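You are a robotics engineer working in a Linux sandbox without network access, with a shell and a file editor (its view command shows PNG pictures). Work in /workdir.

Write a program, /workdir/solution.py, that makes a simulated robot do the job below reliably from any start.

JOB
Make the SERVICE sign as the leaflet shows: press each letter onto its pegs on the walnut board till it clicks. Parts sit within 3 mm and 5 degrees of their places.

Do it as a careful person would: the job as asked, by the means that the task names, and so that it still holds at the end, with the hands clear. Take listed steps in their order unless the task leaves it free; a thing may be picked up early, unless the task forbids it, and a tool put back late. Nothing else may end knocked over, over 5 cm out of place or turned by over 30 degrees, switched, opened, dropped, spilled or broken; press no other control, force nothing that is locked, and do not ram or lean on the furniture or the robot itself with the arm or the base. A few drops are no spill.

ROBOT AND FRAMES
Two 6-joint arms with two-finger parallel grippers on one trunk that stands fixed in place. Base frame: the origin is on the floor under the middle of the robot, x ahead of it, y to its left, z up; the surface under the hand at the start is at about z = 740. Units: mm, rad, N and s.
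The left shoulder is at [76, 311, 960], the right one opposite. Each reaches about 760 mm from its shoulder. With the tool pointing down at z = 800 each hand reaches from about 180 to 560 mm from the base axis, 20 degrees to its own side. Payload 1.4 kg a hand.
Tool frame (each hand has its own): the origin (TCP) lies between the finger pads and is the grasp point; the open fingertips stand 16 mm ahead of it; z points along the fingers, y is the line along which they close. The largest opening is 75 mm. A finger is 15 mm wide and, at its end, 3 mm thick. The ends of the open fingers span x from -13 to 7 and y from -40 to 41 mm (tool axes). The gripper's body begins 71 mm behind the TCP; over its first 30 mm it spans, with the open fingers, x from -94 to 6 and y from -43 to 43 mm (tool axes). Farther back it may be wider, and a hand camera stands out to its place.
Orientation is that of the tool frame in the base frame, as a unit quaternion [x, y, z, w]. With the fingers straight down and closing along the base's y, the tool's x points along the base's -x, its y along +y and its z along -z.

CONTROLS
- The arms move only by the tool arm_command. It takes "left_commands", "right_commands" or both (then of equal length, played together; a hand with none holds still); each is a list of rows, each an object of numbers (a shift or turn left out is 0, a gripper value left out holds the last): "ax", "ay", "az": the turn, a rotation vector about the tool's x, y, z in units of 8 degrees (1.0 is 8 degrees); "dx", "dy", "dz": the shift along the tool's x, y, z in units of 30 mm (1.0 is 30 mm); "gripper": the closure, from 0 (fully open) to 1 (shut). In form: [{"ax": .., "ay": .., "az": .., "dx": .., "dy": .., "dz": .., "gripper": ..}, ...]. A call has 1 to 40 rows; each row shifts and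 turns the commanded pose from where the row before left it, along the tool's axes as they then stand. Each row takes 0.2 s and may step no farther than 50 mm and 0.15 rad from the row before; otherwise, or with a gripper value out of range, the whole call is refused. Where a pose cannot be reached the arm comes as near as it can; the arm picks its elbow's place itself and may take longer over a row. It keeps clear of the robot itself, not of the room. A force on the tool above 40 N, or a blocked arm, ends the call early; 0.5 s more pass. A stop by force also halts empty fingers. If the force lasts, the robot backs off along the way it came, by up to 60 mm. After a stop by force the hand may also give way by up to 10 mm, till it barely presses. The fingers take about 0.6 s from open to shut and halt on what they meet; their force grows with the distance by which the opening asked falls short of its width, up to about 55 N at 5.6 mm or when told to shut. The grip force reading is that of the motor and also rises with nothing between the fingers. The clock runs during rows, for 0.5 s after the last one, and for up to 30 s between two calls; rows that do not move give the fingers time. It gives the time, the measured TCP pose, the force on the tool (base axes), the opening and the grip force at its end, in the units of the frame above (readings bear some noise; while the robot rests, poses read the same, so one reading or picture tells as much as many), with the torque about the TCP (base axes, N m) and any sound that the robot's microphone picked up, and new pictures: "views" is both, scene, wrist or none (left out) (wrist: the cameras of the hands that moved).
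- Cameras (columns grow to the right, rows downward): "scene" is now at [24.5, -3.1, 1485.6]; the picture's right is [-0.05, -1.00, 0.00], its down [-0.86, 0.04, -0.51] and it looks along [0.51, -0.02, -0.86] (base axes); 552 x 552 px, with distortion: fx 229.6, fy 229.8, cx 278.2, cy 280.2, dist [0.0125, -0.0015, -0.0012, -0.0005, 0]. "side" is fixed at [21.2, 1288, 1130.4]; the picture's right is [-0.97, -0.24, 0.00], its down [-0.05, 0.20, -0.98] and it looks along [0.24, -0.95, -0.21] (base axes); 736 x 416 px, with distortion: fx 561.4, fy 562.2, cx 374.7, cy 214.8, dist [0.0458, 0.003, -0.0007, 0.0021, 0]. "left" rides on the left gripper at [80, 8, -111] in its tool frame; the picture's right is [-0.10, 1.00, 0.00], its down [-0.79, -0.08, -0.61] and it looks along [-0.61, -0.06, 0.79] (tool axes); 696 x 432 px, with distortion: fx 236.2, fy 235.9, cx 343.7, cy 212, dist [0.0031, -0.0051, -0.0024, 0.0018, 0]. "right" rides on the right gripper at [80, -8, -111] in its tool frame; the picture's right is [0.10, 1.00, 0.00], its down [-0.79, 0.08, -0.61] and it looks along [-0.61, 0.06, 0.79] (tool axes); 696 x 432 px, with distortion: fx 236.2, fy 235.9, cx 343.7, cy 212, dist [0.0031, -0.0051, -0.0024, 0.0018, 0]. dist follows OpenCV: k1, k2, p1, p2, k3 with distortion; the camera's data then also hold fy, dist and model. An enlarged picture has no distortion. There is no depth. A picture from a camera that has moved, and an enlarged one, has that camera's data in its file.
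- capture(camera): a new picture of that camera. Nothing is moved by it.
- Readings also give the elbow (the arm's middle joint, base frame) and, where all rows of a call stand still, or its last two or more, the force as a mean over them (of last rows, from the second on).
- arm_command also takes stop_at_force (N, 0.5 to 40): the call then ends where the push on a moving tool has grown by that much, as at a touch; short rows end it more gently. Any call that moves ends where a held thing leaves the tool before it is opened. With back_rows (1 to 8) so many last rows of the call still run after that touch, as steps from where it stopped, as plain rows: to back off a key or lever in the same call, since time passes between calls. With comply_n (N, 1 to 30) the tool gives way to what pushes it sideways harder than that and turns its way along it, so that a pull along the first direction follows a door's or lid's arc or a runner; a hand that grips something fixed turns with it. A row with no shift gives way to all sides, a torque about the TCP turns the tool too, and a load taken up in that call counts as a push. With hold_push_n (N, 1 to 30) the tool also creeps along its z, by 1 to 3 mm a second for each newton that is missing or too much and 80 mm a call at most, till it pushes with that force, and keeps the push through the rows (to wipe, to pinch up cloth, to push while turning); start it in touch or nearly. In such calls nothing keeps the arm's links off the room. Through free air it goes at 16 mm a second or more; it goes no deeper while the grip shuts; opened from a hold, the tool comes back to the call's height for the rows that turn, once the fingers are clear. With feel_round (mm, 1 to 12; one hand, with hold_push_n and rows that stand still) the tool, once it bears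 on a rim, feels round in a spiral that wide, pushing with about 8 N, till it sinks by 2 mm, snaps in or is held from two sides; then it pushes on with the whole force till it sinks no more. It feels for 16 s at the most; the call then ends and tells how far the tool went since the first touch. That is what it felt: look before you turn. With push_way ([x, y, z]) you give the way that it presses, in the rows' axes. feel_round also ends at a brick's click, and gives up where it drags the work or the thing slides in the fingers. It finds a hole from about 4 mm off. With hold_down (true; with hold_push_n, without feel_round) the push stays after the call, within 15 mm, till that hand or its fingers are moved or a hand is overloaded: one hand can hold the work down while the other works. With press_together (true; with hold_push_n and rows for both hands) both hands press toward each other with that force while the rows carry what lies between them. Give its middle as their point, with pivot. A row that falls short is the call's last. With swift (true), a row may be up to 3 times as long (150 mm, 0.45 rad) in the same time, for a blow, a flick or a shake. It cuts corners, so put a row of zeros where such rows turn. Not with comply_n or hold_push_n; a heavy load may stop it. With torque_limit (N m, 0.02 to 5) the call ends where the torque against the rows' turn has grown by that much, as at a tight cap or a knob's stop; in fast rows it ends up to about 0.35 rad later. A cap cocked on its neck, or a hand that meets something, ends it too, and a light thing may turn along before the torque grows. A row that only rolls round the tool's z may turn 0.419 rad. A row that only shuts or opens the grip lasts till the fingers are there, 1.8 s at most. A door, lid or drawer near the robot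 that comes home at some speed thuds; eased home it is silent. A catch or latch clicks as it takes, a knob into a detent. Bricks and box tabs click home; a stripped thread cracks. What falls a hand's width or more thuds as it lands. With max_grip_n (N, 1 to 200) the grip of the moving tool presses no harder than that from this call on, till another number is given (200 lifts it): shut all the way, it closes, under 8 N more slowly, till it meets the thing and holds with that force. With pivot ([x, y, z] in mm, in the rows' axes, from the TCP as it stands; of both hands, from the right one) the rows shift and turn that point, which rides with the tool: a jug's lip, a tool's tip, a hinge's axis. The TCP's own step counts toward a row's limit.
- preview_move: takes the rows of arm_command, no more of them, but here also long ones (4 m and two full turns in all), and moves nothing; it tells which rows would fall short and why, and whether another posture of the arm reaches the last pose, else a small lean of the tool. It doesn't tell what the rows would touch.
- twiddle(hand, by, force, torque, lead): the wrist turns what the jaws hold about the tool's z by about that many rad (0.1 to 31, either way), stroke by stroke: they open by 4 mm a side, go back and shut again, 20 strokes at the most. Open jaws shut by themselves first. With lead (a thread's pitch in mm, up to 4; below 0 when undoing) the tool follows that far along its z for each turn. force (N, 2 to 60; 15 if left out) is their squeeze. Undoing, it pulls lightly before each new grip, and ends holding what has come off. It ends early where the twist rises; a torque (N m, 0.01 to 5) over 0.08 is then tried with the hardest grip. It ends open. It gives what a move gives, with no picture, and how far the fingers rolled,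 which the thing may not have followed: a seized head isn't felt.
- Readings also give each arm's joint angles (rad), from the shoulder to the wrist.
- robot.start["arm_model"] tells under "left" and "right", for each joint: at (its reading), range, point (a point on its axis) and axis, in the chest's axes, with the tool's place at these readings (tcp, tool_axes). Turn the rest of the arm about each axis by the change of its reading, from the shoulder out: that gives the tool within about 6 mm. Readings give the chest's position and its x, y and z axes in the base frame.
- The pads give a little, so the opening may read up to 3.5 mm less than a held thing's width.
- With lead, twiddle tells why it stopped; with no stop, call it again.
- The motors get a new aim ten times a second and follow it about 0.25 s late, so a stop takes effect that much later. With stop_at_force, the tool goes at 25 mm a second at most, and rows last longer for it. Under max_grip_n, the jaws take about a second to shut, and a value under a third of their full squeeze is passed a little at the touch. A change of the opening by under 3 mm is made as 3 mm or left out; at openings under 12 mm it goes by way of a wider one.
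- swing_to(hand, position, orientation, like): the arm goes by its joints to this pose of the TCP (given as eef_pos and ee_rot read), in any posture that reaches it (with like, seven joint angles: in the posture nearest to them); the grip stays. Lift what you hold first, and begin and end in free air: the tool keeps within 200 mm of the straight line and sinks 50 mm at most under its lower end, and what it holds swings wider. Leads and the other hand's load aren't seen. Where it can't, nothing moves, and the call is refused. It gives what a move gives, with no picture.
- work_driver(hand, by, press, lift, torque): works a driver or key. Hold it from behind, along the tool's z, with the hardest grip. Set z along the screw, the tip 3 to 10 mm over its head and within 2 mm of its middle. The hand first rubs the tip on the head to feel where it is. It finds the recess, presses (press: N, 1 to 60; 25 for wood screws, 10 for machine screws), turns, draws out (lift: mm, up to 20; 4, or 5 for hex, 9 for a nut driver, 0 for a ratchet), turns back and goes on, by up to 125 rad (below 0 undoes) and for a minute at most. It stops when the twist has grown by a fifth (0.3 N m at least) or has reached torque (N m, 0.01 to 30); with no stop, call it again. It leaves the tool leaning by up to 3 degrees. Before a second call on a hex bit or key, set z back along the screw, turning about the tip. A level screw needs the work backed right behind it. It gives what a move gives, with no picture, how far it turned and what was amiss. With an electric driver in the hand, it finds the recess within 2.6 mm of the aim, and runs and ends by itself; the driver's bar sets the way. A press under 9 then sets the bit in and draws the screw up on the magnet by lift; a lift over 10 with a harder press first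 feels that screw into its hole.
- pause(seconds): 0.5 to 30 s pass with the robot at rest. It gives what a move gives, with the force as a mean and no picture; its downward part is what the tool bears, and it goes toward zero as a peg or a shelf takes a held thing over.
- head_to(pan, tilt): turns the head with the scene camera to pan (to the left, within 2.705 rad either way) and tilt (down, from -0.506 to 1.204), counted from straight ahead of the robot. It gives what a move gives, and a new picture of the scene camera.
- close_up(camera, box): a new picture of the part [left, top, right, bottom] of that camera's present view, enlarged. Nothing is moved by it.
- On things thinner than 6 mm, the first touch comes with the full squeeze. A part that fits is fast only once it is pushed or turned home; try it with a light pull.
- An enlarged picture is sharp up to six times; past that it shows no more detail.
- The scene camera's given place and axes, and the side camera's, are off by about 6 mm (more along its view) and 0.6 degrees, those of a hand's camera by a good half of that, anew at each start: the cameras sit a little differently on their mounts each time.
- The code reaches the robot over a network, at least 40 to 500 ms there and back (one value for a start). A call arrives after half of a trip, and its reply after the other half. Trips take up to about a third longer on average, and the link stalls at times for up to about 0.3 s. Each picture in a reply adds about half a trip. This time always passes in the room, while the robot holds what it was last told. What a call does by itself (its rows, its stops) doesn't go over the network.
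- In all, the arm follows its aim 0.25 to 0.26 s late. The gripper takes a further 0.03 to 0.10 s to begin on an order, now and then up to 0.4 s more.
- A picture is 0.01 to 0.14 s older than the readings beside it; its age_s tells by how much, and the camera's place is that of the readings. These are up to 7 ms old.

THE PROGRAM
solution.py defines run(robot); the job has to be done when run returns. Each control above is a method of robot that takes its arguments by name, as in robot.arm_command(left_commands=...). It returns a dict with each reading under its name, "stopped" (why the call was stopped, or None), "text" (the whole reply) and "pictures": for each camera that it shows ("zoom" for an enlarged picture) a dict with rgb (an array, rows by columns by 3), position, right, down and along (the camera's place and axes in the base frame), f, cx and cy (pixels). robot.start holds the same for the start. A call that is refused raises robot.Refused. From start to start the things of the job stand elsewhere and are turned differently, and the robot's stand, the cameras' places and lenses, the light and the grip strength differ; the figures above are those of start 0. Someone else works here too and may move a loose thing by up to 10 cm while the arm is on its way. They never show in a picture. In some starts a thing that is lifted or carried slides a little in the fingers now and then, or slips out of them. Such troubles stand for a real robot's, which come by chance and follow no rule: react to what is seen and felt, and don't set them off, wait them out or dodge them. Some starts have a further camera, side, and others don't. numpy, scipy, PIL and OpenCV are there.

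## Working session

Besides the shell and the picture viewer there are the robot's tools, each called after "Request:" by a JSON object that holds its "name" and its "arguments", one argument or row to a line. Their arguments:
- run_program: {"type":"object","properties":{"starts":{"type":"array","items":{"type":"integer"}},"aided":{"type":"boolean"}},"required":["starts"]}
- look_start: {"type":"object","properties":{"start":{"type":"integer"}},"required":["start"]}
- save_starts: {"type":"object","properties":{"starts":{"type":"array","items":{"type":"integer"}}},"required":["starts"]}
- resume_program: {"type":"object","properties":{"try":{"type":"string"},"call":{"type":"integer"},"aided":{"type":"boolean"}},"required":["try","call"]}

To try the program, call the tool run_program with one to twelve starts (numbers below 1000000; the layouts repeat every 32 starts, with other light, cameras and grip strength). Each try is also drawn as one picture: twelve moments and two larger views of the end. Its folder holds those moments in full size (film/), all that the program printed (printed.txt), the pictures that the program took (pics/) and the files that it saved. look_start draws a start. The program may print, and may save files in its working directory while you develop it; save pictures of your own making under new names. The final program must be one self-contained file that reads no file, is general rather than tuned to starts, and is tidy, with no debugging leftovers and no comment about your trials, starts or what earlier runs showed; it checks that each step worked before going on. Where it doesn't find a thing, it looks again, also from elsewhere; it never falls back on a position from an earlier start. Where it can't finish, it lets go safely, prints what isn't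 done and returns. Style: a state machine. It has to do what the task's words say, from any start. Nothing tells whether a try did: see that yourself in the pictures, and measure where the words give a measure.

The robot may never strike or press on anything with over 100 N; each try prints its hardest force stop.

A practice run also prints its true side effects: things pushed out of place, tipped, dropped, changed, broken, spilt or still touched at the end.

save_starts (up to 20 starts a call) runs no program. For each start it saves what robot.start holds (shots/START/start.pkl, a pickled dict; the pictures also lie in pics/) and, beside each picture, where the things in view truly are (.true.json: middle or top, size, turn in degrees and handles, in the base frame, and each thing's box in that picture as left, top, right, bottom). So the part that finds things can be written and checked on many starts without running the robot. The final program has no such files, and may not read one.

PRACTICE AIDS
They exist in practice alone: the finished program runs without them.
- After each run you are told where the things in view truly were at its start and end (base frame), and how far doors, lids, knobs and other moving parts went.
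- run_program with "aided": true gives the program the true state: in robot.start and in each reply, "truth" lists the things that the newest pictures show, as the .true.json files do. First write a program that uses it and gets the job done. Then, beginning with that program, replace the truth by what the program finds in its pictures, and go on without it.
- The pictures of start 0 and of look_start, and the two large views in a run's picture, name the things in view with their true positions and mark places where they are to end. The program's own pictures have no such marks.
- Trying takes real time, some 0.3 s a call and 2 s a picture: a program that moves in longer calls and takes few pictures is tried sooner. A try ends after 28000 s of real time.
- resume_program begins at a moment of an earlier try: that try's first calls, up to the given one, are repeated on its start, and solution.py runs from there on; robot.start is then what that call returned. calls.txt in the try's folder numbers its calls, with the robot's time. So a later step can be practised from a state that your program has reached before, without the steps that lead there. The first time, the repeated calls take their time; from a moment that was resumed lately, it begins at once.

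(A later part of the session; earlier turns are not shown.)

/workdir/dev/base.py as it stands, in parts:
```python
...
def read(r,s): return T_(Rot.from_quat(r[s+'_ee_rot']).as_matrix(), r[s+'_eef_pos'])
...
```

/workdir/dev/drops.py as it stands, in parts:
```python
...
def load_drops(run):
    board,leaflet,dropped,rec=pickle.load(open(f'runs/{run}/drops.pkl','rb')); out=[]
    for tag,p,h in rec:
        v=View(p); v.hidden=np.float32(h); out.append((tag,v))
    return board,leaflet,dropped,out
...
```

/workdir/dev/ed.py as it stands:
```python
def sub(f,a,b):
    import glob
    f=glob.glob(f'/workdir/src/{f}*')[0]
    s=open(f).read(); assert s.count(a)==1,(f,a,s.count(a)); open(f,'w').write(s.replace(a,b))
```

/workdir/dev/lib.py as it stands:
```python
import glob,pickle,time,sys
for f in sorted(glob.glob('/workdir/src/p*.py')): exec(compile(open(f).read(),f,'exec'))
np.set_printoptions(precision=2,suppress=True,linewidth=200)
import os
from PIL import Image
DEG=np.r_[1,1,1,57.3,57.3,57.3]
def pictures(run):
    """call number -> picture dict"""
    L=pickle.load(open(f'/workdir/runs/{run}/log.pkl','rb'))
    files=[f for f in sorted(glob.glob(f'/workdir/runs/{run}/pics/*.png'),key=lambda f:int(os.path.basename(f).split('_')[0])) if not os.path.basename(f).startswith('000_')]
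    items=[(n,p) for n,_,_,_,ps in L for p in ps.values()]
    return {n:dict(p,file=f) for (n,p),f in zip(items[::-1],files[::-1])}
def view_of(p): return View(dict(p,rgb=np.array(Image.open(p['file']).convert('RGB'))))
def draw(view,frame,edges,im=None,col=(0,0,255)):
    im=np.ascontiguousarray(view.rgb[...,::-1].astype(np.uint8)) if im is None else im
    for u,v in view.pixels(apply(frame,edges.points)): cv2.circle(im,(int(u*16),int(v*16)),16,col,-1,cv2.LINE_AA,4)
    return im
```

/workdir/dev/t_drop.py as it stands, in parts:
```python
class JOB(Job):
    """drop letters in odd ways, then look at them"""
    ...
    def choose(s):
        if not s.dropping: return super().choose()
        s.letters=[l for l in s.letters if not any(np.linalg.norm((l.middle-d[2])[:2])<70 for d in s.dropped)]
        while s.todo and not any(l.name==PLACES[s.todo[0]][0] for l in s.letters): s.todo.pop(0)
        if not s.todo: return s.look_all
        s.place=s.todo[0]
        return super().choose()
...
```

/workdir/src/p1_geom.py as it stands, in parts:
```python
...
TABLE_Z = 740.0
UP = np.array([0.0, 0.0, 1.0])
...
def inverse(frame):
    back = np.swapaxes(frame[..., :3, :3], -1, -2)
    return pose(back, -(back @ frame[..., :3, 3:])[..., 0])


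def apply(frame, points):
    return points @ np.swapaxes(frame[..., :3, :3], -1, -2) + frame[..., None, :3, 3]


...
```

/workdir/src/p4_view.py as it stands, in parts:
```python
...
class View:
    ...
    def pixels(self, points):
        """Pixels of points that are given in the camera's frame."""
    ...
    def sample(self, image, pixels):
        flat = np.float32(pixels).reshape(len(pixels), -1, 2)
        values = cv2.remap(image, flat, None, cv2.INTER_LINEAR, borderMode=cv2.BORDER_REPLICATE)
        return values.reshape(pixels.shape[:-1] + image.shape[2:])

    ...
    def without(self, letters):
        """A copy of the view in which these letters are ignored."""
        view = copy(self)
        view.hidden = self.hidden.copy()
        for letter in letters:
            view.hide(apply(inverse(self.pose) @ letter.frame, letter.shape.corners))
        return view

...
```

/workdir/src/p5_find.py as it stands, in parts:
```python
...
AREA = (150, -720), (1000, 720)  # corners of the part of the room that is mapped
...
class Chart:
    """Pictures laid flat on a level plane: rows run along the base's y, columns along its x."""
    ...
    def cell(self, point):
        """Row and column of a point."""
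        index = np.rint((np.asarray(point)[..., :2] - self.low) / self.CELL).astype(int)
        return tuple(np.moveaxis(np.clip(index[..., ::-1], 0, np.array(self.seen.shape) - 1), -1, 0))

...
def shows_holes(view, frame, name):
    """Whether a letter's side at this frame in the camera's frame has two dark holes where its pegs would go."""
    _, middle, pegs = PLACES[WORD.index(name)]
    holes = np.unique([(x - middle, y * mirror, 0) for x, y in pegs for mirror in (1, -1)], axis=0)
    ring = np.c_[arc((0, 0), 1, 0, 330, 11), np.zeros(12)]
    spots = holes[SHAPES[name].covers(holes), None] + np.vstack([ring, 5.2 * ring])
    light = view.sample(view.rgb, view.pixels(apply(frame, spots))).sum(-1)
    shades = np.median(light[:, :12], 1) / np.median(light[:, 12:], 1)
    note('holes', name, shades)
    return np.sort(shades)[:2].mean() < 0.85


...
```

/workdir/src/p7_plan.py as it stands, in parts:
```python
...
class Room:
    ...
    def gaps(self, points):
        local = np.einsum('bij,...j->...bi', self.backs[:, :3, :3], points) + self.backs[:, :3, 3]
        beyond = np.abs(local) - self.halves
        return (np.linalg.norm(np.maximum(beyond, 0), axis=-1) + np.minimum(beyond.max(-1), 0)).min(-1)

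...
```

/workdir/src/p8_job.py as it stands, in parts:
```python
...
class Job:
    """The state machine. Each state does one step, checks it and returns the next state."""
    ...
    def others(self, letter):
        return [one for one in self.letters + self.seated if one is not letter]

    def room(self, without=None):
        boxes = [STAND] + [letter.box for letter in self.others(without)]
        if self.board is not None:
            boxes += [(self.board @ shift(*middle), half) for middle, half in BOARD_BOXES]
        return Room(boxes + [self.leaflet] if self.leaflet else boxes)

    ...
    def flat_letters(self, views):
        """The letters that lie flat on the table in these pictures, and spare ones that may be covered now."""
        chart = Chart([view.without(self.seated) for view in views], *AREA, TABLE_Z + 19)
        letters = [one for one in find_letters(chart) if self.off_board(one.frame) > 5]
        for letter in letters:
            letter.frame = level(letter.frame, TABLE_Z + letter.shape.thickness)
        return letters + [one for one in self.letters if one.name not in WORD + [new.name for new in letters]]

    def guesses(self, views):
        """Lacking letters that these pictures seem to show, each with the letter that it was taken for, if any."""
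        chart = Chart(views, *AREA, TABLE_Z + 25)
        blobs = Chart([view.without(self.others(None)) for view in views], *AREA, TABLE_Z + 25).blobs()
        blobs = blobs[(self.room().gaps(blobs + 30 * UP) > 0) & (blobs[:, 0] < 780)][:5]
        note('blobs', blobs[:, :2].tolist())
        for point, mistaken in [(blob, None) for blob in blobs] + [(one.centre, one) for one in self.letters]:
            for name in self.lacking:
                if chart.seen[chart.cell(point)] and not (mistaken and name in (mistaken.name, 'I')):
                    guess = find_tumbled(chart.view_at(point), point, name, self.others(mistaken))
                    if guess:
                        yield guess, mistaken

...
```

```bash
cd /workdir; sed -n 331,600p src/p8*; cat dev/t_log.py; cat dev/t_drop.py
```

```text
        letters = [one for one in letters if one.tilted or self.off_board(one.frame) < 30] or letters
        if not letters:
            return self.survey if self.visits['search'] < 3 else self.finish
        for rough in (False, True):
            plans = [(leg, letter) for letter in letters for leg in self.legs(letter, rough) if leg]
            if any(leg.cost < 5 for leg, _ in plans):
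                break
        if not plans:
            self.letter = letters[self.visits['drag'] % len(letters)]
            return self.drag if self.visits['drag'] < 6 else self.finish
        self.leg, letter = min(plans, key=lambda plan: plan[0].cost)
        self.arm, self.letter = self.leg.hold.arm, self.leg.letter
        self.letters[self.letters.index(letter)] = self.letter
        note('PLAN', self.letter.kind, self.letter.middle, round(self.leg.cost, 2), self.arm.side, self.leg.hold.grip, self.leg.hold.flipped, self.leg.hold.pitch, None if self.leg.stage is None else (self.leg.stage[:2, 3], round(np.degrees(yaw_of(self.leg.stage)))))
        return self.approach

    def drag(self):
        """Slide a letter that no hand can grip towards a handier place."""
        letter = self.letter
        self.bring(*vantage(self.arms, self.room(), letter))
        self.sight_letter(24)
        arm, hook, way = plan_drag(self.arms, self.room(letter), letter, self.free_spots(letter)[0])
        note('DRAG', letter.kind, letter.middle, arm.side, apply(hook, np.array([(6, 0, 16)])), np.degrees(np.arccos(-hook[2, 2])), way, arm.joints_for(letter.frame @ hook)[1])
        self.bring(arm, raised(letter.frame @ hook, HOVER))
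        self.sight_letter(16)
        target = letter.frame @ hook
        if not self.can_take(target, 0, HOVER):
            return self.choose
        arm.move(raised(target, 20), 0)
        arm.settle(raised(target, 14), 1.2, 6)
        if arm.sink(target, 1.0) > 6:
            raise Setback(f'the fingers do not get down behind the {letter.kind}')
        for share in eased(10):
            arm.move(shift(*share * way) @ target, stride=6)
            note('   drag', (arm.tool - shift(*share * way) @ target)[:3, 3], arm.force)
        arm.move(raised(arm.tool, HOVER), stride=12)
        return self.survey

    def approach(self):
        """Bring the hand over the letter and see how it lies."""
        arm, letter, hold = self.arm, self.letter, self.leg.hold
        believed = letter.kind, letter.turned
        self.bring(arm, raised(letter.frame @ hold.tool, HOVER))
        try:
            view = self.sight_letter(24)
        except Setback:
            if not self.examine(letter, letter):
                raise
            self.failures.append(hold)
            return self.choose
        if not letter.tilted:
            letter.face_down = lies_face_down(view, letter)
        if self.on_pegs():
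            return self.inspect
        if believed != (letter.kind, letter.turned):
            return self.choose
        if not self.can_take(raised(letter.frame @ hold.tool, 1), hold.grip.opening, HOVER):
            return self.choose
        self.pitches = None
        if letter.turned and letter.name == 'I' and hold.grip.style == 'tight' and self.leg.stage is None:
            seen = inverse(view.pose) @ letter.box[0]
            near = seen @ pose(about(1, np.sign(inverse(seen)[0, 3]) * np.pi / 2)) @ shift(z=letter.shape.half[0])
            towards = letter.face_down or shows_holes(view, near, 'I')
            self.pitches = TURN_OVER if towards else TURN_OVER[::-1]
            hold.tool = hold.grip.tool(letter.shape.thickness, hold.flipped, self.pitches[0])
            self.travel(arm, raised(letter.frame @ hold.tool, 30))
        return self.grasp

    def grasp(self):
        """Lower the fingers beside the letter, shut them and lift."""
        arm, letter, hold, grip = self.arm, self.letter, self.leg.hold, self.leg.hold.grip
        self.failures.append(hold)
        across = (letter.frame @ hold.tool)[:3, 1]
        over, way = letter.shape.thickness + 4 + 4 * letter.tilted, UP - across[2] * across
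        arm.move(raised(letter.frame @ hold.tool, over, way), grip.opening)
        arm.settle(raised(letter.frame @ hold.tool, over, way), 2)
        self.sight_letter(8)
        target = letter.frame @ hold.tool
        narrow = grip.opening - grip.width < 12
        arm.settle(raised(target, over - 2, way), 0.8 if narrow else 2, 6)
        if arm.sink(target, 1.0, stride=3 if narrow else 5, way=way) > 5:
            raise Setback(f'the fingers do not get down beside the {letter.kind}')
        held = inverse(arm.tool) @ letter.frame
        held[1, 3] = inverse(hold.tool)[1, 3]
        arm.grip(0)
        note('shut', arm.opening, arm.reply[arm.side + '_grasp_force'], offset(target, arm.tool) * DEG)
        if not (EMPTY if grip.style == 'rough' else grip.width - 4.5) < arm.opening < grip.width + 2.5:
            self.let_go(grip.opening, HOVER)
            raise Setback(f'the fingers did not close on the {letter.kind}')
        self.failures.pop()
        arm.held, self.firm_presses = held, 0
        self.sounds.discard('snap')
        if self.pitches:
            return self.turn_over
        arm.move(raised(target, HOVER))
        arm.settle(raised(target, HOVER), 4, 2)
        if self.leg.stage is not None:
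            return self.set_down
        return self.tip_over if letter.turned or grip.style == 'pinch' else self.align

    def turn_over(self):
        """Tip the I, held by its ends, most of a quarter turn, and let it settle on its next side."""
        arm, letter = self.arm, self.letter
        start, middle = raised(arm.tool, 12), shift(*(arm.held @ shift(z=-letter.shape.half[2]))[:3, 3])
        angles = radians(self.pitches[0] - self.pitches[1]) * eased(18)
        tools = start @ middle @ pose(about(1, angles)) @ inverse(middle)
        arm.move(start)
        arm.follow(arm.reading_for(tools))
        target = self.grounded(tools[-1])
        arm.settle(raised(target, 7), 2)
        arm.sink(raised(target, -1), 1.0, 2)
        note('turned', arm.opening, offset(target, arm.tool) * DEG)
        letter.kind, letter.face_down = 'lying I' if letter.kind == 'I' else 'I', False
        letter.frame = pose(letter.frame[:3, :3], (*(arm.tool @ middle)[:2, 3], TABLE_Z + letter.shape.thickness))
        self.let_go(OPEN, HOVER)
        return self.choose

    def tip_over(self):
        """Hold the letter over a free place with its face as far up as it will go, and let it sink onto its back."""
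        arm, letter, opening = self.arm, self.letter, self.leg.hold.grip.opening
        target = plan_tip(arm, self.room(letter), letter, opening, *self.free_spots(letter))
        note('TIP', target[:3, 3], target[:3, 2], 'face', (target @ arm.held)[:3, 2], 'foot', apply(target @ arm.held, letter.shape.solid)[:, 2].min(), np.degrees(arm.joints_for(target)[0]))
        self.travel(arm, raised(target, 35))
        arm.move(raised(target, 10))
        arm.sink(target, 1.0, 2)
        arm.held = None
        arm.grip(opening)
        arm.move(arm.tool @ shift(z=-WITHDRAW), stride=8)
        arm.move(raised(arm.tool, HOVER))
        return self.survey

    def unload(self):
        """Find a free place on the table for a letter that cannot go where it was meant to."""
        arm, hold = self.arm, self.leg.hold
        if hold.grip.style == 'pinch':
            return self.tip_over
        stages, costs = self.stages(self.letter)
        tools = stages @ hold.tool
        costs += reach_cost(arm, tools, HOVER) + np.linalg.norm(tools - arm.tool, axis=(1, 2)) / 500
        for k in np.argsort(costs)[:400]:
            if self.can_take(tools[k], hold.grip.opening, HOVER):
                self.leg.stage = stages[k]
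                return self.set_down
        return self.finish

    def set_down(self):
        """Set the letter on the table, for a better hold or for the other hand."""
        arm, letter, hold, stage = self.arm, self.letter, self.leg.hold, self.leg.stage
        self.travel(arm, raised(stage @ hold.tool, HOVER))
        seen = self.sight_held() is not None
        target = self.grounded(stage @ inverse(arm.held))
        if not self.can_take(raised(target, 3), hold.grip.opening, HOVER):
            target = self.grounded(stage @ hold.tool)
        arm.move(raised(target, 9 if seen else 40))
        if arm.sink(raised(target, -3), 1.0, 2, 3 if seen else 5) > 11 and self.visits['unload'] % 3 < 2:
            self.spots = self.spots[np.linalg.norm((self.spots - stage[:3, 3])[:, :2], axis=1) > 110]
            raise Setback(f'the {letter.kind} does not get down to the table')
        letter.frame = level(arm.tool @ arm.held, stage[2, 3])
        self.let_go(min(arm.opening + 2 * hold.grip.gap, OPEN), HOVER)
        return self.choose

    def align(self):
        """Carry the letter over its place and line it up above the pegs."""
        self.travel(self.arm, raised(self.goal @ inverse(self.arm.held), 36))
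        self.sight_both(10)
        return self.insert

    def insert(self):
        """Lower the letter onto its pegs and let go of it."""
        arm = self.arm
        for _ in range(4):
            if not self.can_take(raised(self.goal @ inverse(arm.held), 4), arm.opening + 6, 30):
                break
            arm.move(raised(self.goal @ inverse(arm.held), 14), stride=10)
            arm.settle(raised(self.goal @ inverse(arm.held), 13), 1.5)
            self.sight_both(6)
            arm.settle(raised(self.goal @ inverse(arm.held), 11), 0.8)
            if arm.sink(self.goal @ inverse(arm.held), CATCH + 1, 5) < 4.2:
                self.letter.frame = raised(self.goal, CATCH)
                self.let_go(self.leg.hold.grip.width + 9, 32)
                return self.inspect
        self.failures.append(self.leg.hold)
        raise Setback(f'the {self.letter.kind} does not go onto its pegs')

    def revisit(self):
        """Bring a hand over a letter that was put on its pegs earlier, to inspect and press it anew."""
        arm = min(self.arms, key=lambda arm: np.linalg.norm(arm.kin.base - self.goal[:3, 3]))
        self.letter = Letter(WORD[self.place], self.goal)
        self.letters.append(self.letter)
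        self.filled.remove(self.place)
        self.bring(arm, raised(press_pose(arm, self.room(), self.goal, self.letter.kind)[0], 35))
        return self.inspect

    def inspect(self):
        """See whether the letter is on its pegs. It is fast once it has clicked, or gives no more under full force."""
        self.sight_letter(8)
        note('INSPECT', self.letter.kind, offset(self.goal, self.letter.frame) * DEG, 'snap' in self.sounds)
        if not self.on_pegs():
            return self.choose
        if 'snap' not in self.sounds and self.firm_presses < 3:
            return self.press
        self.letters.remove(self.letter)
        self.filled.add(self.place)
        self.go_to_place(self.place + 1)
        return self.choose

    def press(self):
        """Press the letter with the fingertips till it clicks."""
        arm, view_from = self.arm, self.arm.tool
        target, tip, opening = press_pose(arm, self.room(), raised(self.goal, CATCH), self.letter.kind)
        note('press pose', np.degrees(np.arccos(-target[2, 2])), distance(arm.tool, target))
        self.travel(arm, raised(target, 16), opening)
        arm.move(raised(target, 6), stride=10)
        arm.sink(raised(target, -2), 1.0, 2)
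        self.firm_presses += arm.press(tip)
        arm.move(raised(target, 18), stride=12)
        self.travel(arm, view_from, OPEN)
        return self.inspect

    def review(self):
        """With the hands away, see with the head camera that every letter is still in its place."""
        self.park(self.arms)
        whole = View(self.robot.head_to(pan=0.0, tilt=1.05)['pictures']['scene'])
        corners = apply(inverse(whole.pose @ self.head_mount) @ self.board, lattice((-240, 240), (-70, 70)).reshape(-1, 3))
        view = View(self.robot.close_up(camera='scene', box=whole.box(corners, 6))['pictures']['zoom'])
        board = track_board(view, inverse(view.pose @ self.head_mount) @ self.board, self.filled, 8).frame
        for index, (kind, _, _) in enumerate(PLACES):
            result = fit(view, board @ seat(index), SHAPES[kind].edges, LYING, 3.0)
            apart, twist = distance(board @ seat(index), result.frame)
            note('review', kind, round(result.share, 2), round(apart, 1), round(np.degrees(twist), 1))
            if (result.share < 0.6 or apart > 3 or twist > 0.08) and self.doubts < self.MOST_DOUBTS:
                print(f'The {kind} does not look right; going over it again.')
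                self.doubts += 1
                self.go_to_place(index)
                return self.choose
        return self.finish

    def recover(self):
        """After a setback: get the hands clear, then put down what they hold or look at the table again."""
        for arm in self.arms:
            if arm.held is not None:
                arm.wait(0.6)
            rise = TABLE_Z + 75 - arm.tool[2, 3]
            if rise > 8 or self.room().clearance(arm, arm.tool, arm.opening) < 0:
                ways = np.array([shift(out, 0, max(rise, 15)) @ arm.tool for out in (0, 25, -25, 50)])
                room = np.minimum(self.room().clearance(arm, ways, arm.opening), arm.joints_for(ways)[1])
                ranked = np.argsort(-np.minimum(room, 3), kind='stable')
                self.retreats += 1
                arm.move(ways[ranked[(self.retreats - 1) // 2 % len(ways)]], stride=12)
                self.retreats = 0
        return self.unload if any(arm.held is not None for arm in self.arms) else self.survey

    def finish(self):
        """Lay down a letter that is still in the hand, and take the hands away."""
        if self.arm and self.arm.held is not None:
            self.arm.sink(self.grounded(self.arm.tool), 1.0, 2, 6)
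            self.let_go(self.leg.hold.grip.opening, HOVER)
        self.park(self.arms)


def run(robot):
    job = Job(robot)
    state = job.survey
    while state:
        state = job.step(state)
    missing = WORD[job.place:]
    print(f"Not done: {', '.join(missing)} not pressed on." if missing else 'Done: the sign reads SERVICE.')

import pickle, time, traceback, io
DEG=np.r_[1,1,1,57.3,57.3,57.3]
np.set_printoptions(precision=2,suppress=True,linewidth=200)
NC=[0]; T0=[0]; RESUME=None; RESUME_STATE=None; BASE={}
import builtins
_NF=[None]
def note(*a):
    if _NF[0] is None: _NF[0]=open('notes.txt','w')
    builtins.print(f'[{NC[0]} {T0[0]:.0f}s]',*a,file=_NF[0],flush=True)
def print(*a): note('!!',*a)
class Spy:
    def __init__(s,r): s.r=r; s.start=r.start; s.Refused=r.Refused; s.log=[]
    def __getattr__(s,n):
        def f(**k):
            out=getattr(s.r,n)(**k); NC[0]+=1; T0[0]=out.get('t',T0[0])
            s.log.append((NC[0],n,k,{a:b for a,b in out.items() if a!='pictures'},{c:{a:b for a,b in p.items() if a!='rgb'} for c,p in out.get('pictures',{}).items()}))
            if n=='arm_command':
                extra=[l for l in out['text'].split('\n') if l.strip() and not l.startswith(('left_','right_','t:','chest','head','left joints','right joints'))]
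                if out['stopped'] or extra: note('   >>',out['stopped'],extra)
            return out
        return f
class _P(pickle.Pickler):
    def persistent_id(s,o):
        if isinstance(o,Spy): return 'robot'
        if isinstance(o,type) and o.__name__ in globals() and globals()[o.__name__] is o and o.__module__==Job.__module__: return 'cls:'+('JOB' if issubclass(o,Job) else o.__name__)
        if isinstance(o,np.ndarray) and o.size>100000: return 'big'
        if isinstance(o,dict) and 'pictures' in o: return ('reply',{a:b for a,b in o.items() if a!='pictures'})
def _load(path,spy):
    class U(pickle.Unpickler):
        def persistent_load(s,i):
            if i=='robot': return spy
            if i=='big': return None
            if isinstance(i,tuple): return i[1]
            return globals()[i[4:]]
    return U(open(path,'rb')).load()
def run(robot):
    spy=Spy(robot)
    if RESUME:
        job,name,NC[0]=_load(RESUME,spy); fresh=JOB.__new__(JOB)
        for k,v in BASE.items(): job.__dict__.setdefault(k,v)
        state=getattr(job,RESUME_STATE or name)
    else:
        job=JOB(spy); state=job.first if hasattr(job,'first') else job.survey
    try:
        while state:
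            f=open(f'ck_{NC[0]}_{state.__name__}.pkl','wb'); _P(f).dump((job,state.__name__,NC[0])); f.close()
            state=job.step(state) if hasattr(job,'step') else state()
    except Exception: print(traceback.format_exc())
    builtins.print('placed',job.place); note('END placed',job.place)
    pickle.dump(spy.log,open('log.pkl','wb'))

JOB=Job
class JOB(Job):
    """drop letters in odd ways, then look at them"""
    ORDER=[0,1,2,3,5]; LOOK=True; GO_ON=False; MODES=['stand','stand','flip','flip','lean','lean','board']
    def __init__(s,robot):
        super().__init__(robot); s.todo=list(s.ORDER); s.rng=np.random.default_rng(int(robot.start['left_eef_pos'][0]*10)); s.dropped=[]; s.dropping=True
    def choose(s):
        if not s.dropping: return super().choose()
        s.letters=[l for l in s.letters if not any(np.linalg.norm((l.middle-d[2])[:2])<70 for d in s.dropped)]
        while s.todo and not any(l.name==PLACES[s.todo[0]][0] for l in s.letters): s.todo.pop(0)
        if not s.todo: return s.look_all
        s.place=s.todo[0]
        return super().choose()
    def room(s,without=None):
        r=super().room(without)
        if s.dropping and s.dropped:
            r.backs=np.concatenate([r.backs,[shift(*-d[2]) for d in s.dropped]]); r.halves=np.concatenate([r.halves,[(45,45,55)]*len(s.dropped)])
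        return r
    def align(s): return s.drop if s.dropping else super().align()
    def set_down(s): return s.drop if s.dropping else super().set_down()
    def drop(s):
        arm,rng=s.arm,s.rng; mode=s.MODES[rng.integers(len(s.MODES))]; room=s.room(s.letter); sh=s.letter.shape
        for k in range(6000):
            if k==3000: mode='stand'
            if mode=='lean': p=apply(s.board,np.array([[rng.uniform(-200,200),rng.choice([-1,1])*rng.uniform(66,80),0]]))[0]; tilt=rng.uniform(0,0.3)
            elif mode=='board': p=apply(s.board,np.array([[rng.uniform(-200,200),rng.uniform(-40,40),0]]))[0]; tilt=rng.uniform(0,1.6)
            else:
                p=s.spots[rng.integers(len(s.spots))].copy(); tilt=rng.uniform(1.45,1.65) if mode=='stand' else rng.uniform(1.95,2.3)
                if room.gaps(p+(0,0,15))<75 or abs(p[1])>450 or p[0]>560: continue
            if any(np.linalg.norm((p-d[2])[:2])<110 for d in s.dropped) or any(np.linalg.norm((p-l.middle)[:2])<90 for l in s.letters if l is not s.letter): continue
            F=pose(about(2,rng.uniform(0,6.3))@about(0,tilt)@about(2,rng.integers(4)*np.pi/2+rng.normal()*0.15),p)@shift(z=9.5)
            F=raised(F,p[2]+8-apply(F,sh.corners)[:,2].min()+(6 if mode in('lean','board') else -4))
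            T=F@inverse(arm.held)
            for up in (0,8,16,25):
                if arm.joints_for(np.array([raised(T,up),raised(T,up+70)]))[1].min()>12 and room.admits(arm,raised(T,up),OPEN,70): break
            else: continue
            T=raised(T,up); break
        else: raise Setback('no drop')
        note('DROP',s.letter.kind,mode,p,round(np.degrees(tilt)),up)
        s.travel(arm,raised(T,70)); arm.move(T,stride=12); arm.settle(T,2)
        arm.held=None; arm.grip(min(OPEN,arm.opening+30)); arm.wait(1); arm.move(raised(T,70)@shift(z=-10),stride=12)
        s.dropped.append((s.letter.kind,mode,np.r_[p[:2],TABLE_Z])); s.todo.pop(0); s.letters.remove(s.letter); s.visits.clear()
        return s.choose
    def look_all(s):
        s.park(s.arms); s.place=0
        if s.GO_ON: s.dropping=False; return s.survey
        rec=[]
        def keep(tag,v): rec.append((tag,dict(rgb=v.rgb.astype(np.uint8),f=v.focal[0],fy=v.focal[1],cx=v.centre[0],cy=v.centre[1],dist=v.lens,right=v.pose[:3,0],down=v.pose[:3,1],along=v.pose[:3,2],position=v.pose[:3,3]),v.hidden>0))
        views=s.head_views(0.0)
        for v in views: keep('head',v)
        for i,(kind,mode,p) in enumerate(s.dropped):
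            cube=p+(np.array(list(np.ndindex(2,2,2)))*(150,150,70)-(75,75,0))
            v=View(s.robot.close_up(camera='scene',box=views[0].box(apply(inverse(views[0].pose),cube),2))['pictures']['zoom']); v.pose=v.pose@s.head_mount; keep(('zoom',i),v)
            arm=s.arms[0 if p[1]>0 else 1]; n=0
            s.park([a for a in s.arms if a is not arm])
            for k in range(300):
                T=pose(about(2,s.rng.uniform(0,6.3))@about(1,-s.rng.uniform(0,0.7))@DOWN,p+(0,0,115))@shift(-15,0,0)
                if arm.joints_for(T)[1]>12 and s.room().clearance(arm,T,OPEN)>5:
                    s.travel(arm,T,OPEN); keep(('hand',i),arm.picture(cube,0)); n+=1
                    if n==2: break
        s.park(s.arms)
        pickle.dump((s.board,s.leaflet,s.dropped,rec),open('drops.pkl','wb'))
```

```bash
cd /workdir; cat /tmp/a.py; echo ------; cat /tmp/c.py; echo -----; cat dev/drops.py; echo ----; cat dev/test_survey.py; echo ----; cat dev/offline.py; ls shots | head -50; ls shots/0
```

```text
exec(open('dev/drops.py').read())
DEG=np.r_[1,1,1,57.3,57.3,57.3]
LOG=[]
def note(*a): LOG.append(a)
for r in (1,2,3,5,8):
    b,l,d,V=load_drops(f'031_start{r}')
    job=Job.__new__(Job); job.board,job.leaflet,job.letters,job.filled=b,l,[],set()
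    views=[v for t,v in V if t=='head']
    job.letters=job.flat_letters(views)
    print(r,'flat',[(o.kind,o.middle[:2].round().tolist()) for o in job.letters],'lacking',job.lacking,'dropped',[(k,p[:2].round().tolist()) for k,m,p in d])
    t=time.time()
    for g,m in job.guesses(views):
        print('   ',g.kind,g.centre.round(),g.frame[:3,2],m and m.kind,LOG[-1][2],f'{time.time()-t:.0f}s')
        job.letters=[o for o in job.letters if o is not m]+[g]
        i=[k for k,_,_ in d].index(g.name)
        for tag,v in V:
            if tag==('hand',i):
                h=find_tumbled(v,g.centre,g.name,job.others(g))
                if h:
                    sc=LOG[-1][2]; fd=lies_face_down(v,h); hl=LOG[-1][2] if LOG[-1][0]=='holes' else None
                    ang=np.degrees(np.arccos(unit(v.pose[:3,3]-h.centre)@h.frame[:3,2]))
                    print('        hand',h.kind,h.centre.round(),h.frame[:3,2],sc,'down',fd,hl,round(ang))
                else: print('        hand none')
    print('   blobs',[a[1] for a in LOG if a[0]=='blobs'][-1],'left',job.lacking,f'{time.time()-t:.0f}s')
------
exec(open('dev/lib.py').read()); exec(open('dev/look.py').read())
LOG=[]
def note(*a): LOG.append(a)
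res={}
for d in sorted(glob.glob('runs/03[678]_start*')):
    run=d.split('/')[-1]; P=pictures(run); L=pickle.load(open(f'{d}/log.pkl','rb'))
    old={int(m.group(1)):np.array(m.group(2).split(),float) for m in re.finditer(r'\[(\d+) \d+s\] holes \[(.*)\]',open(d+'/notes.txt').read())}
    for f in glob.glob(d+'/ck_*_grasp.pkl'):
        job,_,n=_load(f,None); k=max(c for c in P if c<=n); arm=job.arm; letter=job.letter
        arm.reply=[o for c,_,_,o,_ in L if c<=k and 'left_eef_pos' in o][-1]
        v=view_of(P[k]); v.pose=arm.tool@arm.mount
        if letter.kind=='lying I':
            if k not in old: continue
            seen=inverse(v.pose)@letter.box[0]
            near=seen@pose(about(1,np.sign(inverse(seen)[0,3])*np.pi/2))@shift(z=letter.shape.half[0])
            shows_holes(v,near,'I'); o=old[k]; key=('side',o[:2].mean()<0.8*o[2:].mean())
        else:
            shows_holes(v,inverse(v.pose)@letter.frame,letter.name); key=(letter.name,letter.face_down)
        res.setdefault(key,[]).append(np.sort(LOG[-1][2])[:2].mean())
for k,v in res.items(): print(k,len(v),np.percentile(v,[0,10,50,90,100]))
-----
exec(open('dev/lib.py').read())
def load_drops(run):
    board,leaflet,dropped,rec=pickle.load(open(f'runs/{run}/drops.pkl','rb')); out=[]
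    for tag,p,h in rec:
        v=View(p); v.hidden=np.float32(h); out.append((tag,v))
    return board,leaflet,dropped,out
def tile(ims,cols,size=220):
    rows=(len(ims)+cols-1)//cols; M=np.zeros((rows*size,cols*size,3),np.uint8)
    for k,im in enumerate(ims):
        s=size/max(im.shape[:2]); im=cv2.resize(im,None,fx=s,fy=s,interpolation=cv2.INTER_AREA)[:size,:size]
        M[k//cols*size:k//cols*size+im.shape[0],k%cols*size:k%cols*size+im.shape[1]]=im
    return M
def bgr(v): return np.ascontiguousarray(np.clip(v.rgb[...,::-1]*1.15,0,255).astype(np.uint8))
----
exec(open('dev/offline.py').read())
for n in map(int,sys.argv[1:]) if sys.argv[1:] else range(32):
    t=time.time(); job=surveyed(n); t=time.time()-t
    errs=[]; 
    for th in truth(n):
        k=th['name'][-1].upper()
        c=[l for l in job.letters if np.linalg.norm(l.middle[:2]-th['centre'][:2])<25]
        if not c or c[0].kind[-1]!=k: errs.append(('MISS',k,th['centre'],[l.kind for l in c])); continue
        per=180 if k in 'SI' else 360
        dy=(np.degrees(yaw_of(c[0].frame))-th['yaw']+per/2)%per-per/2
        if abs(dy)>5 or (k=='I' and c[0].kind!='lying I'): errs.append((c[0].kind,round(dy)))
    lf=[job.leaflet] if job.leaflet else []
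    print(n,round(t,1),''.join(sorted(l.kind[0] for l in job.letters)),job.board[:2,3].round(),round(np.degrees(yaw_of(job.board))),'leaflet',[(f[0][:2,3].round(),round(np.degrees(np.arctan2(-f[0][0,1],f[0][1,1])))) for f in lf],len(job.spots),errs)
----
exec(open('dev/lib.py').read())
import json,copy
def survey_file(n): return glob.glob(f'runs/012_start{n}/survey.pkl' if n<12 else f'runs/02[01]_start{n+32}/survey.pkl')[0]
class Fake:
    class Refused(Exception): pass
    def __init__(s,n):
        s.start=pickle.load(open(f'shots/{n}/start.pkl','rb')); s.P=pickle.load(open(survey_file(n),'rb')); s.k=0
    def head_to(s,**k): s.k=0; return {'pictures':{'scene':s.P[0]}}
    def close_up(s,**k): s.k+=1; return {'pictures':{'zoom':s.P[s.k]}}
def truth(n):
    d=json.load(open(f'shots/{n}/pics/000_scene.true.json')); return d if isinstance(d,list) else d['things']
def surveyed(n):
    job=Job(Fake(n)); job.park=lambda arms:None
    job.visits['survey']=1; job.survey(); return job
0
1
10
11
12
13
14
15
16
17
18
19
2
20
21
22
23
24
25
26
27
28
29
3
30
31
4
5
6
7
8
9
pics
start.pkl
```

```bash
cd /workdir; cat dev/lib.py dev/look.py dev/ed.py dev/build.sh dev/summ.py dev/show.sh
```

```text
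import glob,pickle,time,sys
for f in sorted(glob.glob('/workdir/src/p*.py')): exec(compile(open(f).read(),f,'exec'))
np.set_printoptions(precision=2,suppress=True,linewidth=200)
import os
from PIL import Image
DEG=np.r_[1,1,1,57.3,57.3,57.3]
def pictures(run):
    """call number -> picture dict"""
    L=pickle.load(open(f'/workdir/runs/{run}/log.pkl','rb'))
    files=[f for f in sorted(glob.glob(f'/workdir/runs/{run}/pics/*.png'),key=lambda f:int(os.path.basename(f).split('_')[0])) if not os.path.basename(f).startswith('000_')]
    items=[(n,p) for n,_,_,_,ps in L for p in ps.values()]
    return {n:dict(p,file=f) for (n,p),f in zip(items[::-1],files[::-1])}
def view_of(p): return View(dict(p,rgb=np.array(Image.open(p['file']).convert('RGB'))))
def draw(view,frame,edges,im=None,col=(0,0,255)):
    im=np.ascontiguousarray(view.rgb[...,::-1].astype(np.uint8)) if im is None else im
    for u,v in view.pixels(apply(frame,edges.points)): cv2.circle(im,(int(u*16),int(v*16)),16,col,-1,cv2.LINE_AA,4)
    return im
__name__='x'
exec(open('dev/reshape.py').read())
sys.path.append('/workdir/dev')
from mont import mont
def files(run,calls):
    P=pictures(run); return [P[c]['file'] for c in calls]
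def replay_view(run,n):
    """picture n with the arm's pose at that time (calibration of the latest checkpoint)"""
    P=pictures(run); job,name,_=load_job(run,n-1)
    L=pickle.load(open(f'runs/{run}/log.pkl','rb'))
    arm=job.arm
    arm.reply=[o for k,_,_,o,_ in L if k<=n and 'left_eef_pos' in o][-1]
    v=view_of(P[n]); v.pose=arm.tool@arm.mount
    for finger in finger_corners(arm.opening): v.hide(apply(inverse(arm.mount),finger))
    return job,v
def overlay(v,frames,shape):
    im=np.ascontiguousarray(np.clip(v.rgb[...,::-1]*1.3+v.hidden[...,None]*(40,0,0),0,255).astype(np.uint8))
    for F,c in zip(frames,[(0,0,255),(0,255,0),(255,100,0)]): draw(v,F,shape.edges(inverse(F)[:3,3]),im,c)
    return im
def sub(f,a,b):
    import glob
    f=glob.glob(f'/workdir/src/{f}*')[0]
    s=open(f).read(); assert s.count(a)==1,(f,a,s.count(a)); open(f,'w').write(s.replace(a,b))
#!/bin/sh
cd /workdir; cat src/p*.py "$@" > solution.py; python3 -m py_compile solution.py && wc -l solution.py
import sys,glob,re
for d in sorted(sum((glob.glob(f'/workdir/runs/{a}*') for a in sys.argv[1:]),[]),key=lambda d:(d.split('_start')[0],int(d.split('_start')[1]))):
    try: L=open(d+'/notes.txt').read().split('\n')
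    except OSError: continue
    out=[]
    for l in L:
        m=re.match(r'\[(\d+) (\d+)s\] (.*)',l)
        if not m: 
            if 'Error' in l: out.append('<<'+l+'>>')
            continue
        n,t,x=m.groups()
        if x.startswith('PLAN'):
            w=x.replace('lying I','i').split(); out.append(w[1]+('l' if ' left ' in x else 'r')+('R' if 'rough' in x else '')+('' if x.endswith('None') else '>'))
        elif x.startswith('!!'): out.append(f'<{n} {x[3:].replace("the held thing left the tool","LEFT").replace("the letter slipped out","SLIP").replace("the ","")[:70]}>')
        elif x.startswith('press pose'): out.append('p')
        elif x.startswith('NO SNAP'): out.append('NOSNAP')
        elif x.startswith('END'): out.append(f'END{x[-1]} {n}c {t}s')
    print(d.split('/')[-1],' '.join(out))
#!/bin/sh
# run first last
awk -v a=$2 -v b=$3 '{n=substr($1,2)+0} n>=a&&n<=b' /workdir/runs/$1/notes.txt | grep -v "${4:-travel}" | sed 's/Grip(//; s/ \+/ /g; s/ [0-9]*s\]/]/' | cut -c1-170
```

```bash
cd /workdir; time python3 dev/test_survey.py 2>&1 | cut -c1-220
```

```text
Traceback (most recent call last):
  File "/workdir/dev/test_survey.py", line 3, in <module>
    t=time.time(); job=surveyed(n); t=time.time()-t
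                       ~~~~~~~~^^^
  File "<string>", line 14, in surveyed
  File "/workdir/src/p8_job.py", line 283, in survey
    self.letters, self.searched = self.flat_letters(views), False
                                  ~~~~~~~~~~~~~~~~~^^^^^^^
  File "/workdir/src/p8_job.py", line 180, in flat_letters
    chart = Chart([view.without(self.seated) for view in views], *AREA, TABLE_Z + 19)
                   ~~~~~~~~~~~~^^^^^^^^^^^^^
  File "/workdir/src/p4_view.py", line 53, in without
    view = copy(self)
TypeError: 'module' object is not callable. Did you mean: 'copy.copy(...)'?
real	0m0.819s
user	0m0.909s
sys	0m0.127s
```

```bash
cd /workdir; cat > /tmp/b.py <<'E'
exec(open('dev/drops.py').read())
ims=[]
for r in (1,2,3,5,8):
    b,l,d,V=load_drops(f'031_start{r}')
    job=Job.__new__(Job); job.board,job.leaflet,job.letters,job.filled=b,l,[],set()
    views=[v for t,v in V if t=='head']
    job.letters=job.flat_letters(views)
    ch=Chart([view.without(job.others(None)) for view in views], *AREA, TABLE_Z + 25)
    pale = np.zeros(ch.seen.shape, np.float32); rgb=np.zeros(ch.seen.shape+(3,),np.float32)
    for index, view in enumerate(ch.views):
        mine = ch.seen & (ch.source == index); px=view.pixels(apply(inverse(view.pose), ch.points))
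        pale[mine] = view.sample(view.paleness, px)[mine] > 0
        rgb[mine]=view.sample(view.rgb,px)[mine]
    im=np.ascontiguousarray(np.clip(rgb[...,::-1]*1.1,0,255).astype(np.uint8)); im[pale>0]=(im[pale>0]*0.5+(0,0,127)).astype(np.uint8)
    blobs=ch.blobs()
    blobs = blobs[(job.room().gaps(blobs + 30 * UP) > 0) & (blobs[:, 0] < 780)]
    for k,p in enumerate(blobs):
        i,j=ch.cell(p); cv2.putText(im,str(k),(int(j)-5,int(i)+5),0,0.6,(255,255,0),2)
    ims.append(im[40:-40,:340])
cv2.imwrite('/tmp/v.png',np.hstack(ims))
E
python3 /tmp/b.py
```

```text
(no output)
```

```bash
cd /workdir; sed -i 's/import json,copy/import json/' dev/offline.py; time python3 dev/test_survey.py 2>&1 | cut -c1-220
```

```text
0 1.2 CEEFLRSVl [438. -73.] -90 leaflet [(array([793.,  19.]), -9)] 324 [('lying I', 9)]
1 1.1 CEEFLRSVl [ 439. -167.] -89 leaflet [(array([ 803., -167.]), 8)] 283 [('lying I', 9)]
2 1.1 CEEFLRSVl [438. -20.] -90 leaflet [(array([795., -85.]), 3)] 341 [('lying I', 8)]
3 1.1 CEEFLRSVl [492.  27.] -90 leaflet [(array([797., -73.]), -3)] 323 [('lying I', 9)]
4 1.1 CEEFLRSVl [ 492. -124.] -90 leaflet [(array([861., -51.]), 2)] 286 [('lying I', 9)]
5 1.1 CEEFLRSVl [ 490. -118.] -90 leaflet [(array([ 853., -128.]), -5)] 289 [('lying I', 9)]
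6 1.1 CEEFLRSVl [439. -12.] -90 leaflet [(array([817.,  29.]), -6)] 361 [('lying I', 9)]
7 1.1 CEEFLRSVl [438.  26.] -89 leaflet [(array([803., -57.]), -2)] 344 [('lying I', 10)]
8 1.1 CEEFLRSVl [ 450. -130.] -90 leaflet [(array([ 809., -122.]), 1)] 277 [('lying I', 9)]
9 1.0 CEEFLRSVl [441. -71.] -90 leaflet [(array([812.,  -5.]), -8)] 311 [('lying I', 8)]
10 1.1 CEEFLRSVl [442.  29.] -90 leaflet [(array([817., 118.]), 5)] 347 [('lying I', 8)]
11 1.0 CEEFLRSVl [ 440. -125.] -90 leaflet [(array([ 800., -109.]), 6)] 299 [('lying I', 9)]
12 1.0 CEEFLRSVl [ 447. -120.] -90 leaflet [(array([ 802., -126.]), 9)] 280 [('lying I', 8)]
13 1.0 CEEFLRSVl [ 441. -119.] -90 leaflet [(array([ 815., -133.]), 9)] 302 [('lying I', 8)]
14 1.0 CEEFLRSVl [488. -74.] -90 leaflet [(array([ 850., -179.]), -10)] 318 [('lying I', 9)]
15 1.0 CEEFLRSVl [ 440. -117.] -89 leaflet [(array([ 790., -187.]), -2)] 291 [('lying I', 9)]
16 1.0 CEEFLRSVl [436.  34.] -90 leaflet [(array([803.,  57.]), 9)] 345 [('lying I', 9)]
17 1.1 CEEFLRSVl [438. -74.] -90 leaflet [(array([ 813., -114.]), -17)] 321 [('lying I', 8)]
18 1.2 CEEFLRSVl [441. -19.] -90 leaflet [(array([816.,  -7.]), -5)] 338 [('lying I', 9)]
19 1.1 CEEFLRSVl [440.  29.] -90 leaflet [(array([795., -27.]), -15)] 336 [('lying I', 9)]
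20 1.1 CEEFLRSVl [ 446. -125.] -90 leaflet [(array([ 799., -155.]), 9)] 286 [('lying I', 9)]
21 1.2 CEEFLRSVl [493.  23.] -90 leaflet [(array([867., -35.]), 17)] 315 [('lying I', 8)]
22 1.1 CEEFLRSVl [436. -71.] -90 leaflet [(array([ 803., -171.]), 1)] 336 [('lying I', 9)]
23 1.1 CEEFLRSVl [493. -16.] -90 leaflet [(array([869.,  36.]), 0)] 344 [('lying I', 9)]
24 1.2 CEEFLRSVl [490.  77.] -90 leaflet [(array([773.,  -3.]), 16)] 308 [('lying I', 9)]
25 1.1 CEEFLRSVl [440. -69.] -90 leaflet [(array([ 771., -153.]), -4)] 312 [('lying I', 9), ('MISS', 'T', [752.0, -156.0, 873.0], [])]
26 1.1 CEEFLRSVl [439.  35.] -90 leaflet [(array([811.,  90.]), -8)] 344 [('lying I', 9)]
27 1.2 CEEFLRSVl [532. -71.] -91 leaflet [(array([882.,  22.]), 14)] 282 [('lying I', 8)]
28 1.2 CEEFLRSVl [488. -23.] -90 leaflet [(array([873.,   7.]), 14)] 329 [('lying I', 9)]
29 1.1 CEEFLRSVl [ 493. -120.] -90 leaflet [(array([ 850., -232.]), 7)] 276 [('lying I', 9)]
30 1.2 CEEFLRSVl [487. -22.] -90 leaflet [(array([861.,   6.]), -3)] 335 [('lying I', 9)]
31 1.2 CEEFLRSVl [488. -68.] -89 leaflet [(array([ 799., -137.]), 7)] 310 [('lying I', 9)]
real	0m35.462s
user	0m48.285s
sys	0m1.385s
```

View /tmp/v.png

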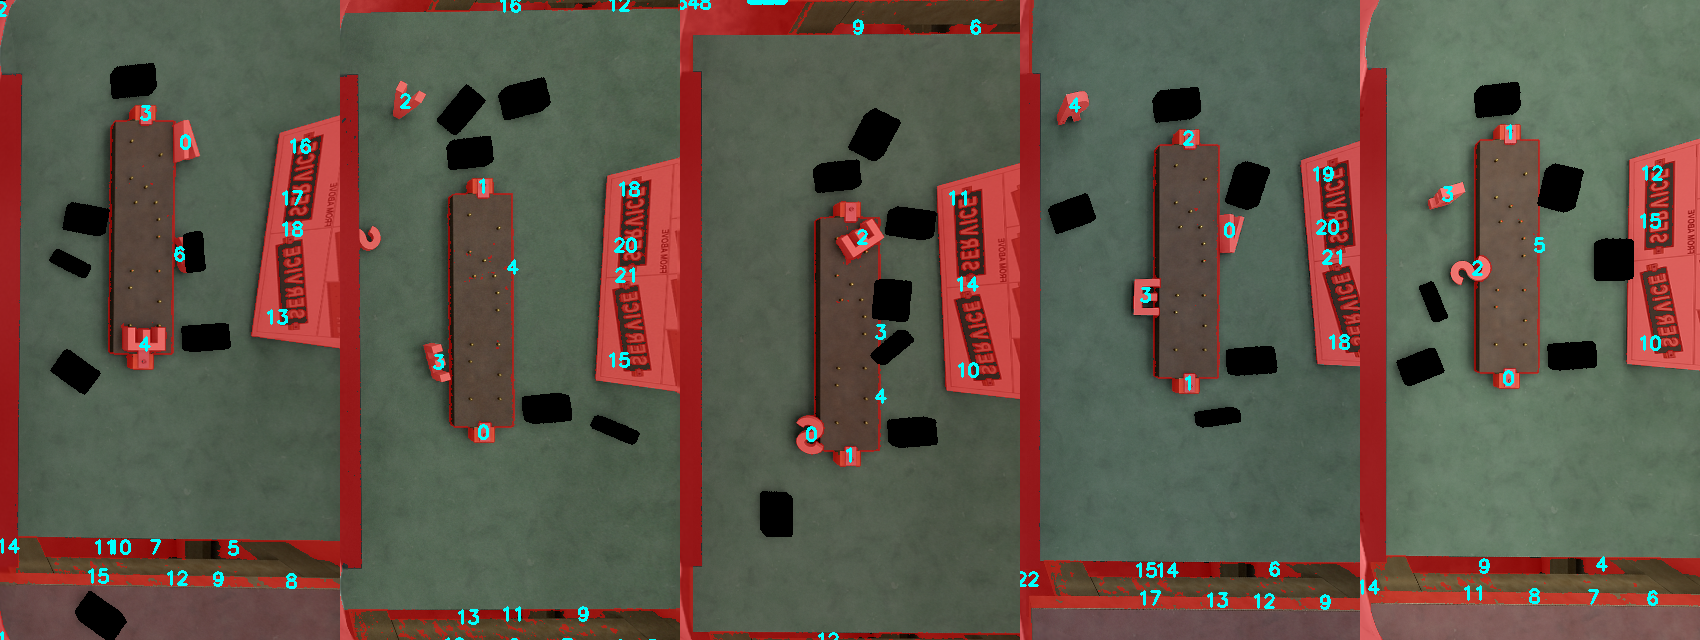

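```bash
cd /workdir; python3 - <<'E'
exec(open('dev/ed.py').read())
sub('p8',"(blobs[:, 0] < 780)][:5]","(blobs[:, 0] < 780)][:7]")
sub('p5',"mean() < 0.85","mean() < 0.88")
s=open('dev/t_drop.py').read()
s=s.replace("        s.place=s.todo[0]\n        return super().choose()","        s.place=s.todo[0]; s.searched=True\n        return super().choose()")
open('dev/t_drop.py','w').write(s)
E
cat > /tmp/tail.py <<'E'
JOB.GO_ON=True; JOB.ORDER=[0,1,2,3]; JOB.MODES=['stand','flip','lean','board']
E
dev/build.sh dev/t_log.py dev/t_drop.py /tmp/tail.py; python3 /tmp/a.py 2>&1 | grep -v hand | cut -c1-260
```

```text
2188 solution.py
1 flat [('C', [356.0, 604.0]), ('S', [304.0, 104.0]), ('lying I', [296.0, -117.0]), ('L', [571.0, 34.0]), ('lying I', [550.0, -141.0]), ('F', [423.0, -489.0]), ('E', [326.0, -207.0])] lacking ['E', 'R', 'V'] dropped [('S', [280.0, 60.0]), ('E', [432.0, 31.0]),
    V [ 521. -362.  760.] [0.42 0.01 0.91] None [np.float64(0.94), np.float64(0.94), np.float64(0.94)] 4s
    E [434.  36. 769.] [-0.02  0.01  1.  ] None [np.float64(0.94), np.float64(0.94), np.float64(0.94)] 15s
    R [ 528. -134.  762.] [ 0.99 -0.1   0.02] lying I [np.float64(0.77), np.float64(0.77), np.float64(0.77)] 31s
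   blobs [[518.0, -354.0], [150.0, 640.0], [150.0, -620.0], [438.0, -412.0], [436.0, 50.0], [614.0, 458.0], [506.0, -130.0]] left [] 34s
2 flat [('lying I', [714.0, 223.0]), ('R', [527.0, -453.0]), ('L', [573.0, 179.0]), ('F', [416.0, -342.0]), ('E', [398.0, -429.0])] lacking ['S', 'E', 'V', 'C'] dropped [('S', [250.0, -150.0]), ('E', [363.0, 54.0]), ('R', [550.0, -420.0]), ('V', [280.0, -420.0
    V [ 275. -430.  772.] [-0.48  0.88 -0.01] None [np.float64(0.75), np.float64(0.75), np.float64(0.75)] 12s
    E [345.  83. 759.] [ 0.96 -0.27  0.01] None [np.float64(0.77), np.float64(0.77), np.float64(0.77)] 17s
    back of S [709. 222. 753.] [ 0.39 -0.92  0.07] lying I [np.float64(0.8), np.float64(0.78), np.float64(0.77)] 28s
   blobs [[434.0, 226.0], [432.0, -266.0], [278.0, -436.0], [344.0, 86.0], [492.0, -104.0], [772.0, 656.0], [706.0, 656.0]] left ['I', 'C'] 32s
3 flat [('L', [625.0, 227.0]), ('back of R', [348.0, 395.0]), ('lying I', [585.0, 55.0]), ('C', [583.0, -42.0]), ('V', [547.0, -379.0]), ('F', [471.0, -295.0]), ('E', [622.0, -199.0])] lacking ['S', 'E'] dropped [('S', [416.0, 226.0]), ('E', [340.0, -180.0]), 
    S [411. 230. 760.] [-0.54  0.    0.84] None [np.float64(0.88), np.float64(0.88), np.float64(0.88)] 2s
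    E [ 506. -162.  769.] [-0.    0.01  1.  ] None [np.float64(0.8), np.float64(0.8), np.float64(0.8)] 8s
   blobs [[410.0, 230.0], [486.0, 272.0], [512.0, -164.0], [548.0, 26.0], [548.0, 154.0], [754.0, 718.0], [738.0, -584.0]] left [] 10s
5 flat [('lying I', [556.0, 198.0]), ('S', [256.0, -218.0]), ('L', [623.0, 81.0]), ('E', [614.0, -276.0]), ('F', [470.0, -441.0])] lacking ['E', 'R', 'V', 'C'] dropped [('S', [340.0, -210.0]), ('E', [419.0, -49.0]), ('R', [250.0, -420.0]), ('V', [562.0, -174.0
    V [ 579. -176.  751.] [0.45 0.13 0.89] None [np.float64(0.95), np.float64(0.95), np.float64(0.95)] 4s
    E [406. -47. 758.] [-0.41 -0.    0.91] None [np.float64(0.93), np.float64(0.93), np.float64(0.93)] 15s
    back of R [389. -59. 764.] [0.9  0.03 0.44] None [np.float64(0.64)] 19s
   blobs [[566.0, -178.0], [484.0, 128.0], [484.0, -362.0], [398.0, -48.0], [256.0, -428.0], [352.0, -720.0], [656.0, 500.0]] left ['C'] 26s
8 flat [('lying I', [302.0, -39.0]), ('L', [583.0, 71.0]), ('V', [559.0, -271.0]), ('F', [431.0, -451.0]), ('back of R', [668.0, -124.0]), ('E', [274.0, 94.0])] lacking ['S', 'E', 'C'] dropped [('S', [379.0, -105.0]), ('E', [310.0, -240.0]), ('V', [522.0, -281
    S [ 370. -100.  765.] [-0.43  0.16  0.89] None [np.float64(0.92), np.float64(0.92), np.float64(0.92)] 9s
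    E [ 318. -247.  767.] [0.27 0.96 0.  ] None [np.float64(0.71), np.float64(0.71), np.float64(0.71)] 14s
   blobs [[444.0, 118.0], [446.0, -374.0], [382.0, -102.0], [322.0, -250.0], [630.0, 490.0], [506.0, -148.0], [732.0, 558.0]] left ['C'] 25s
```

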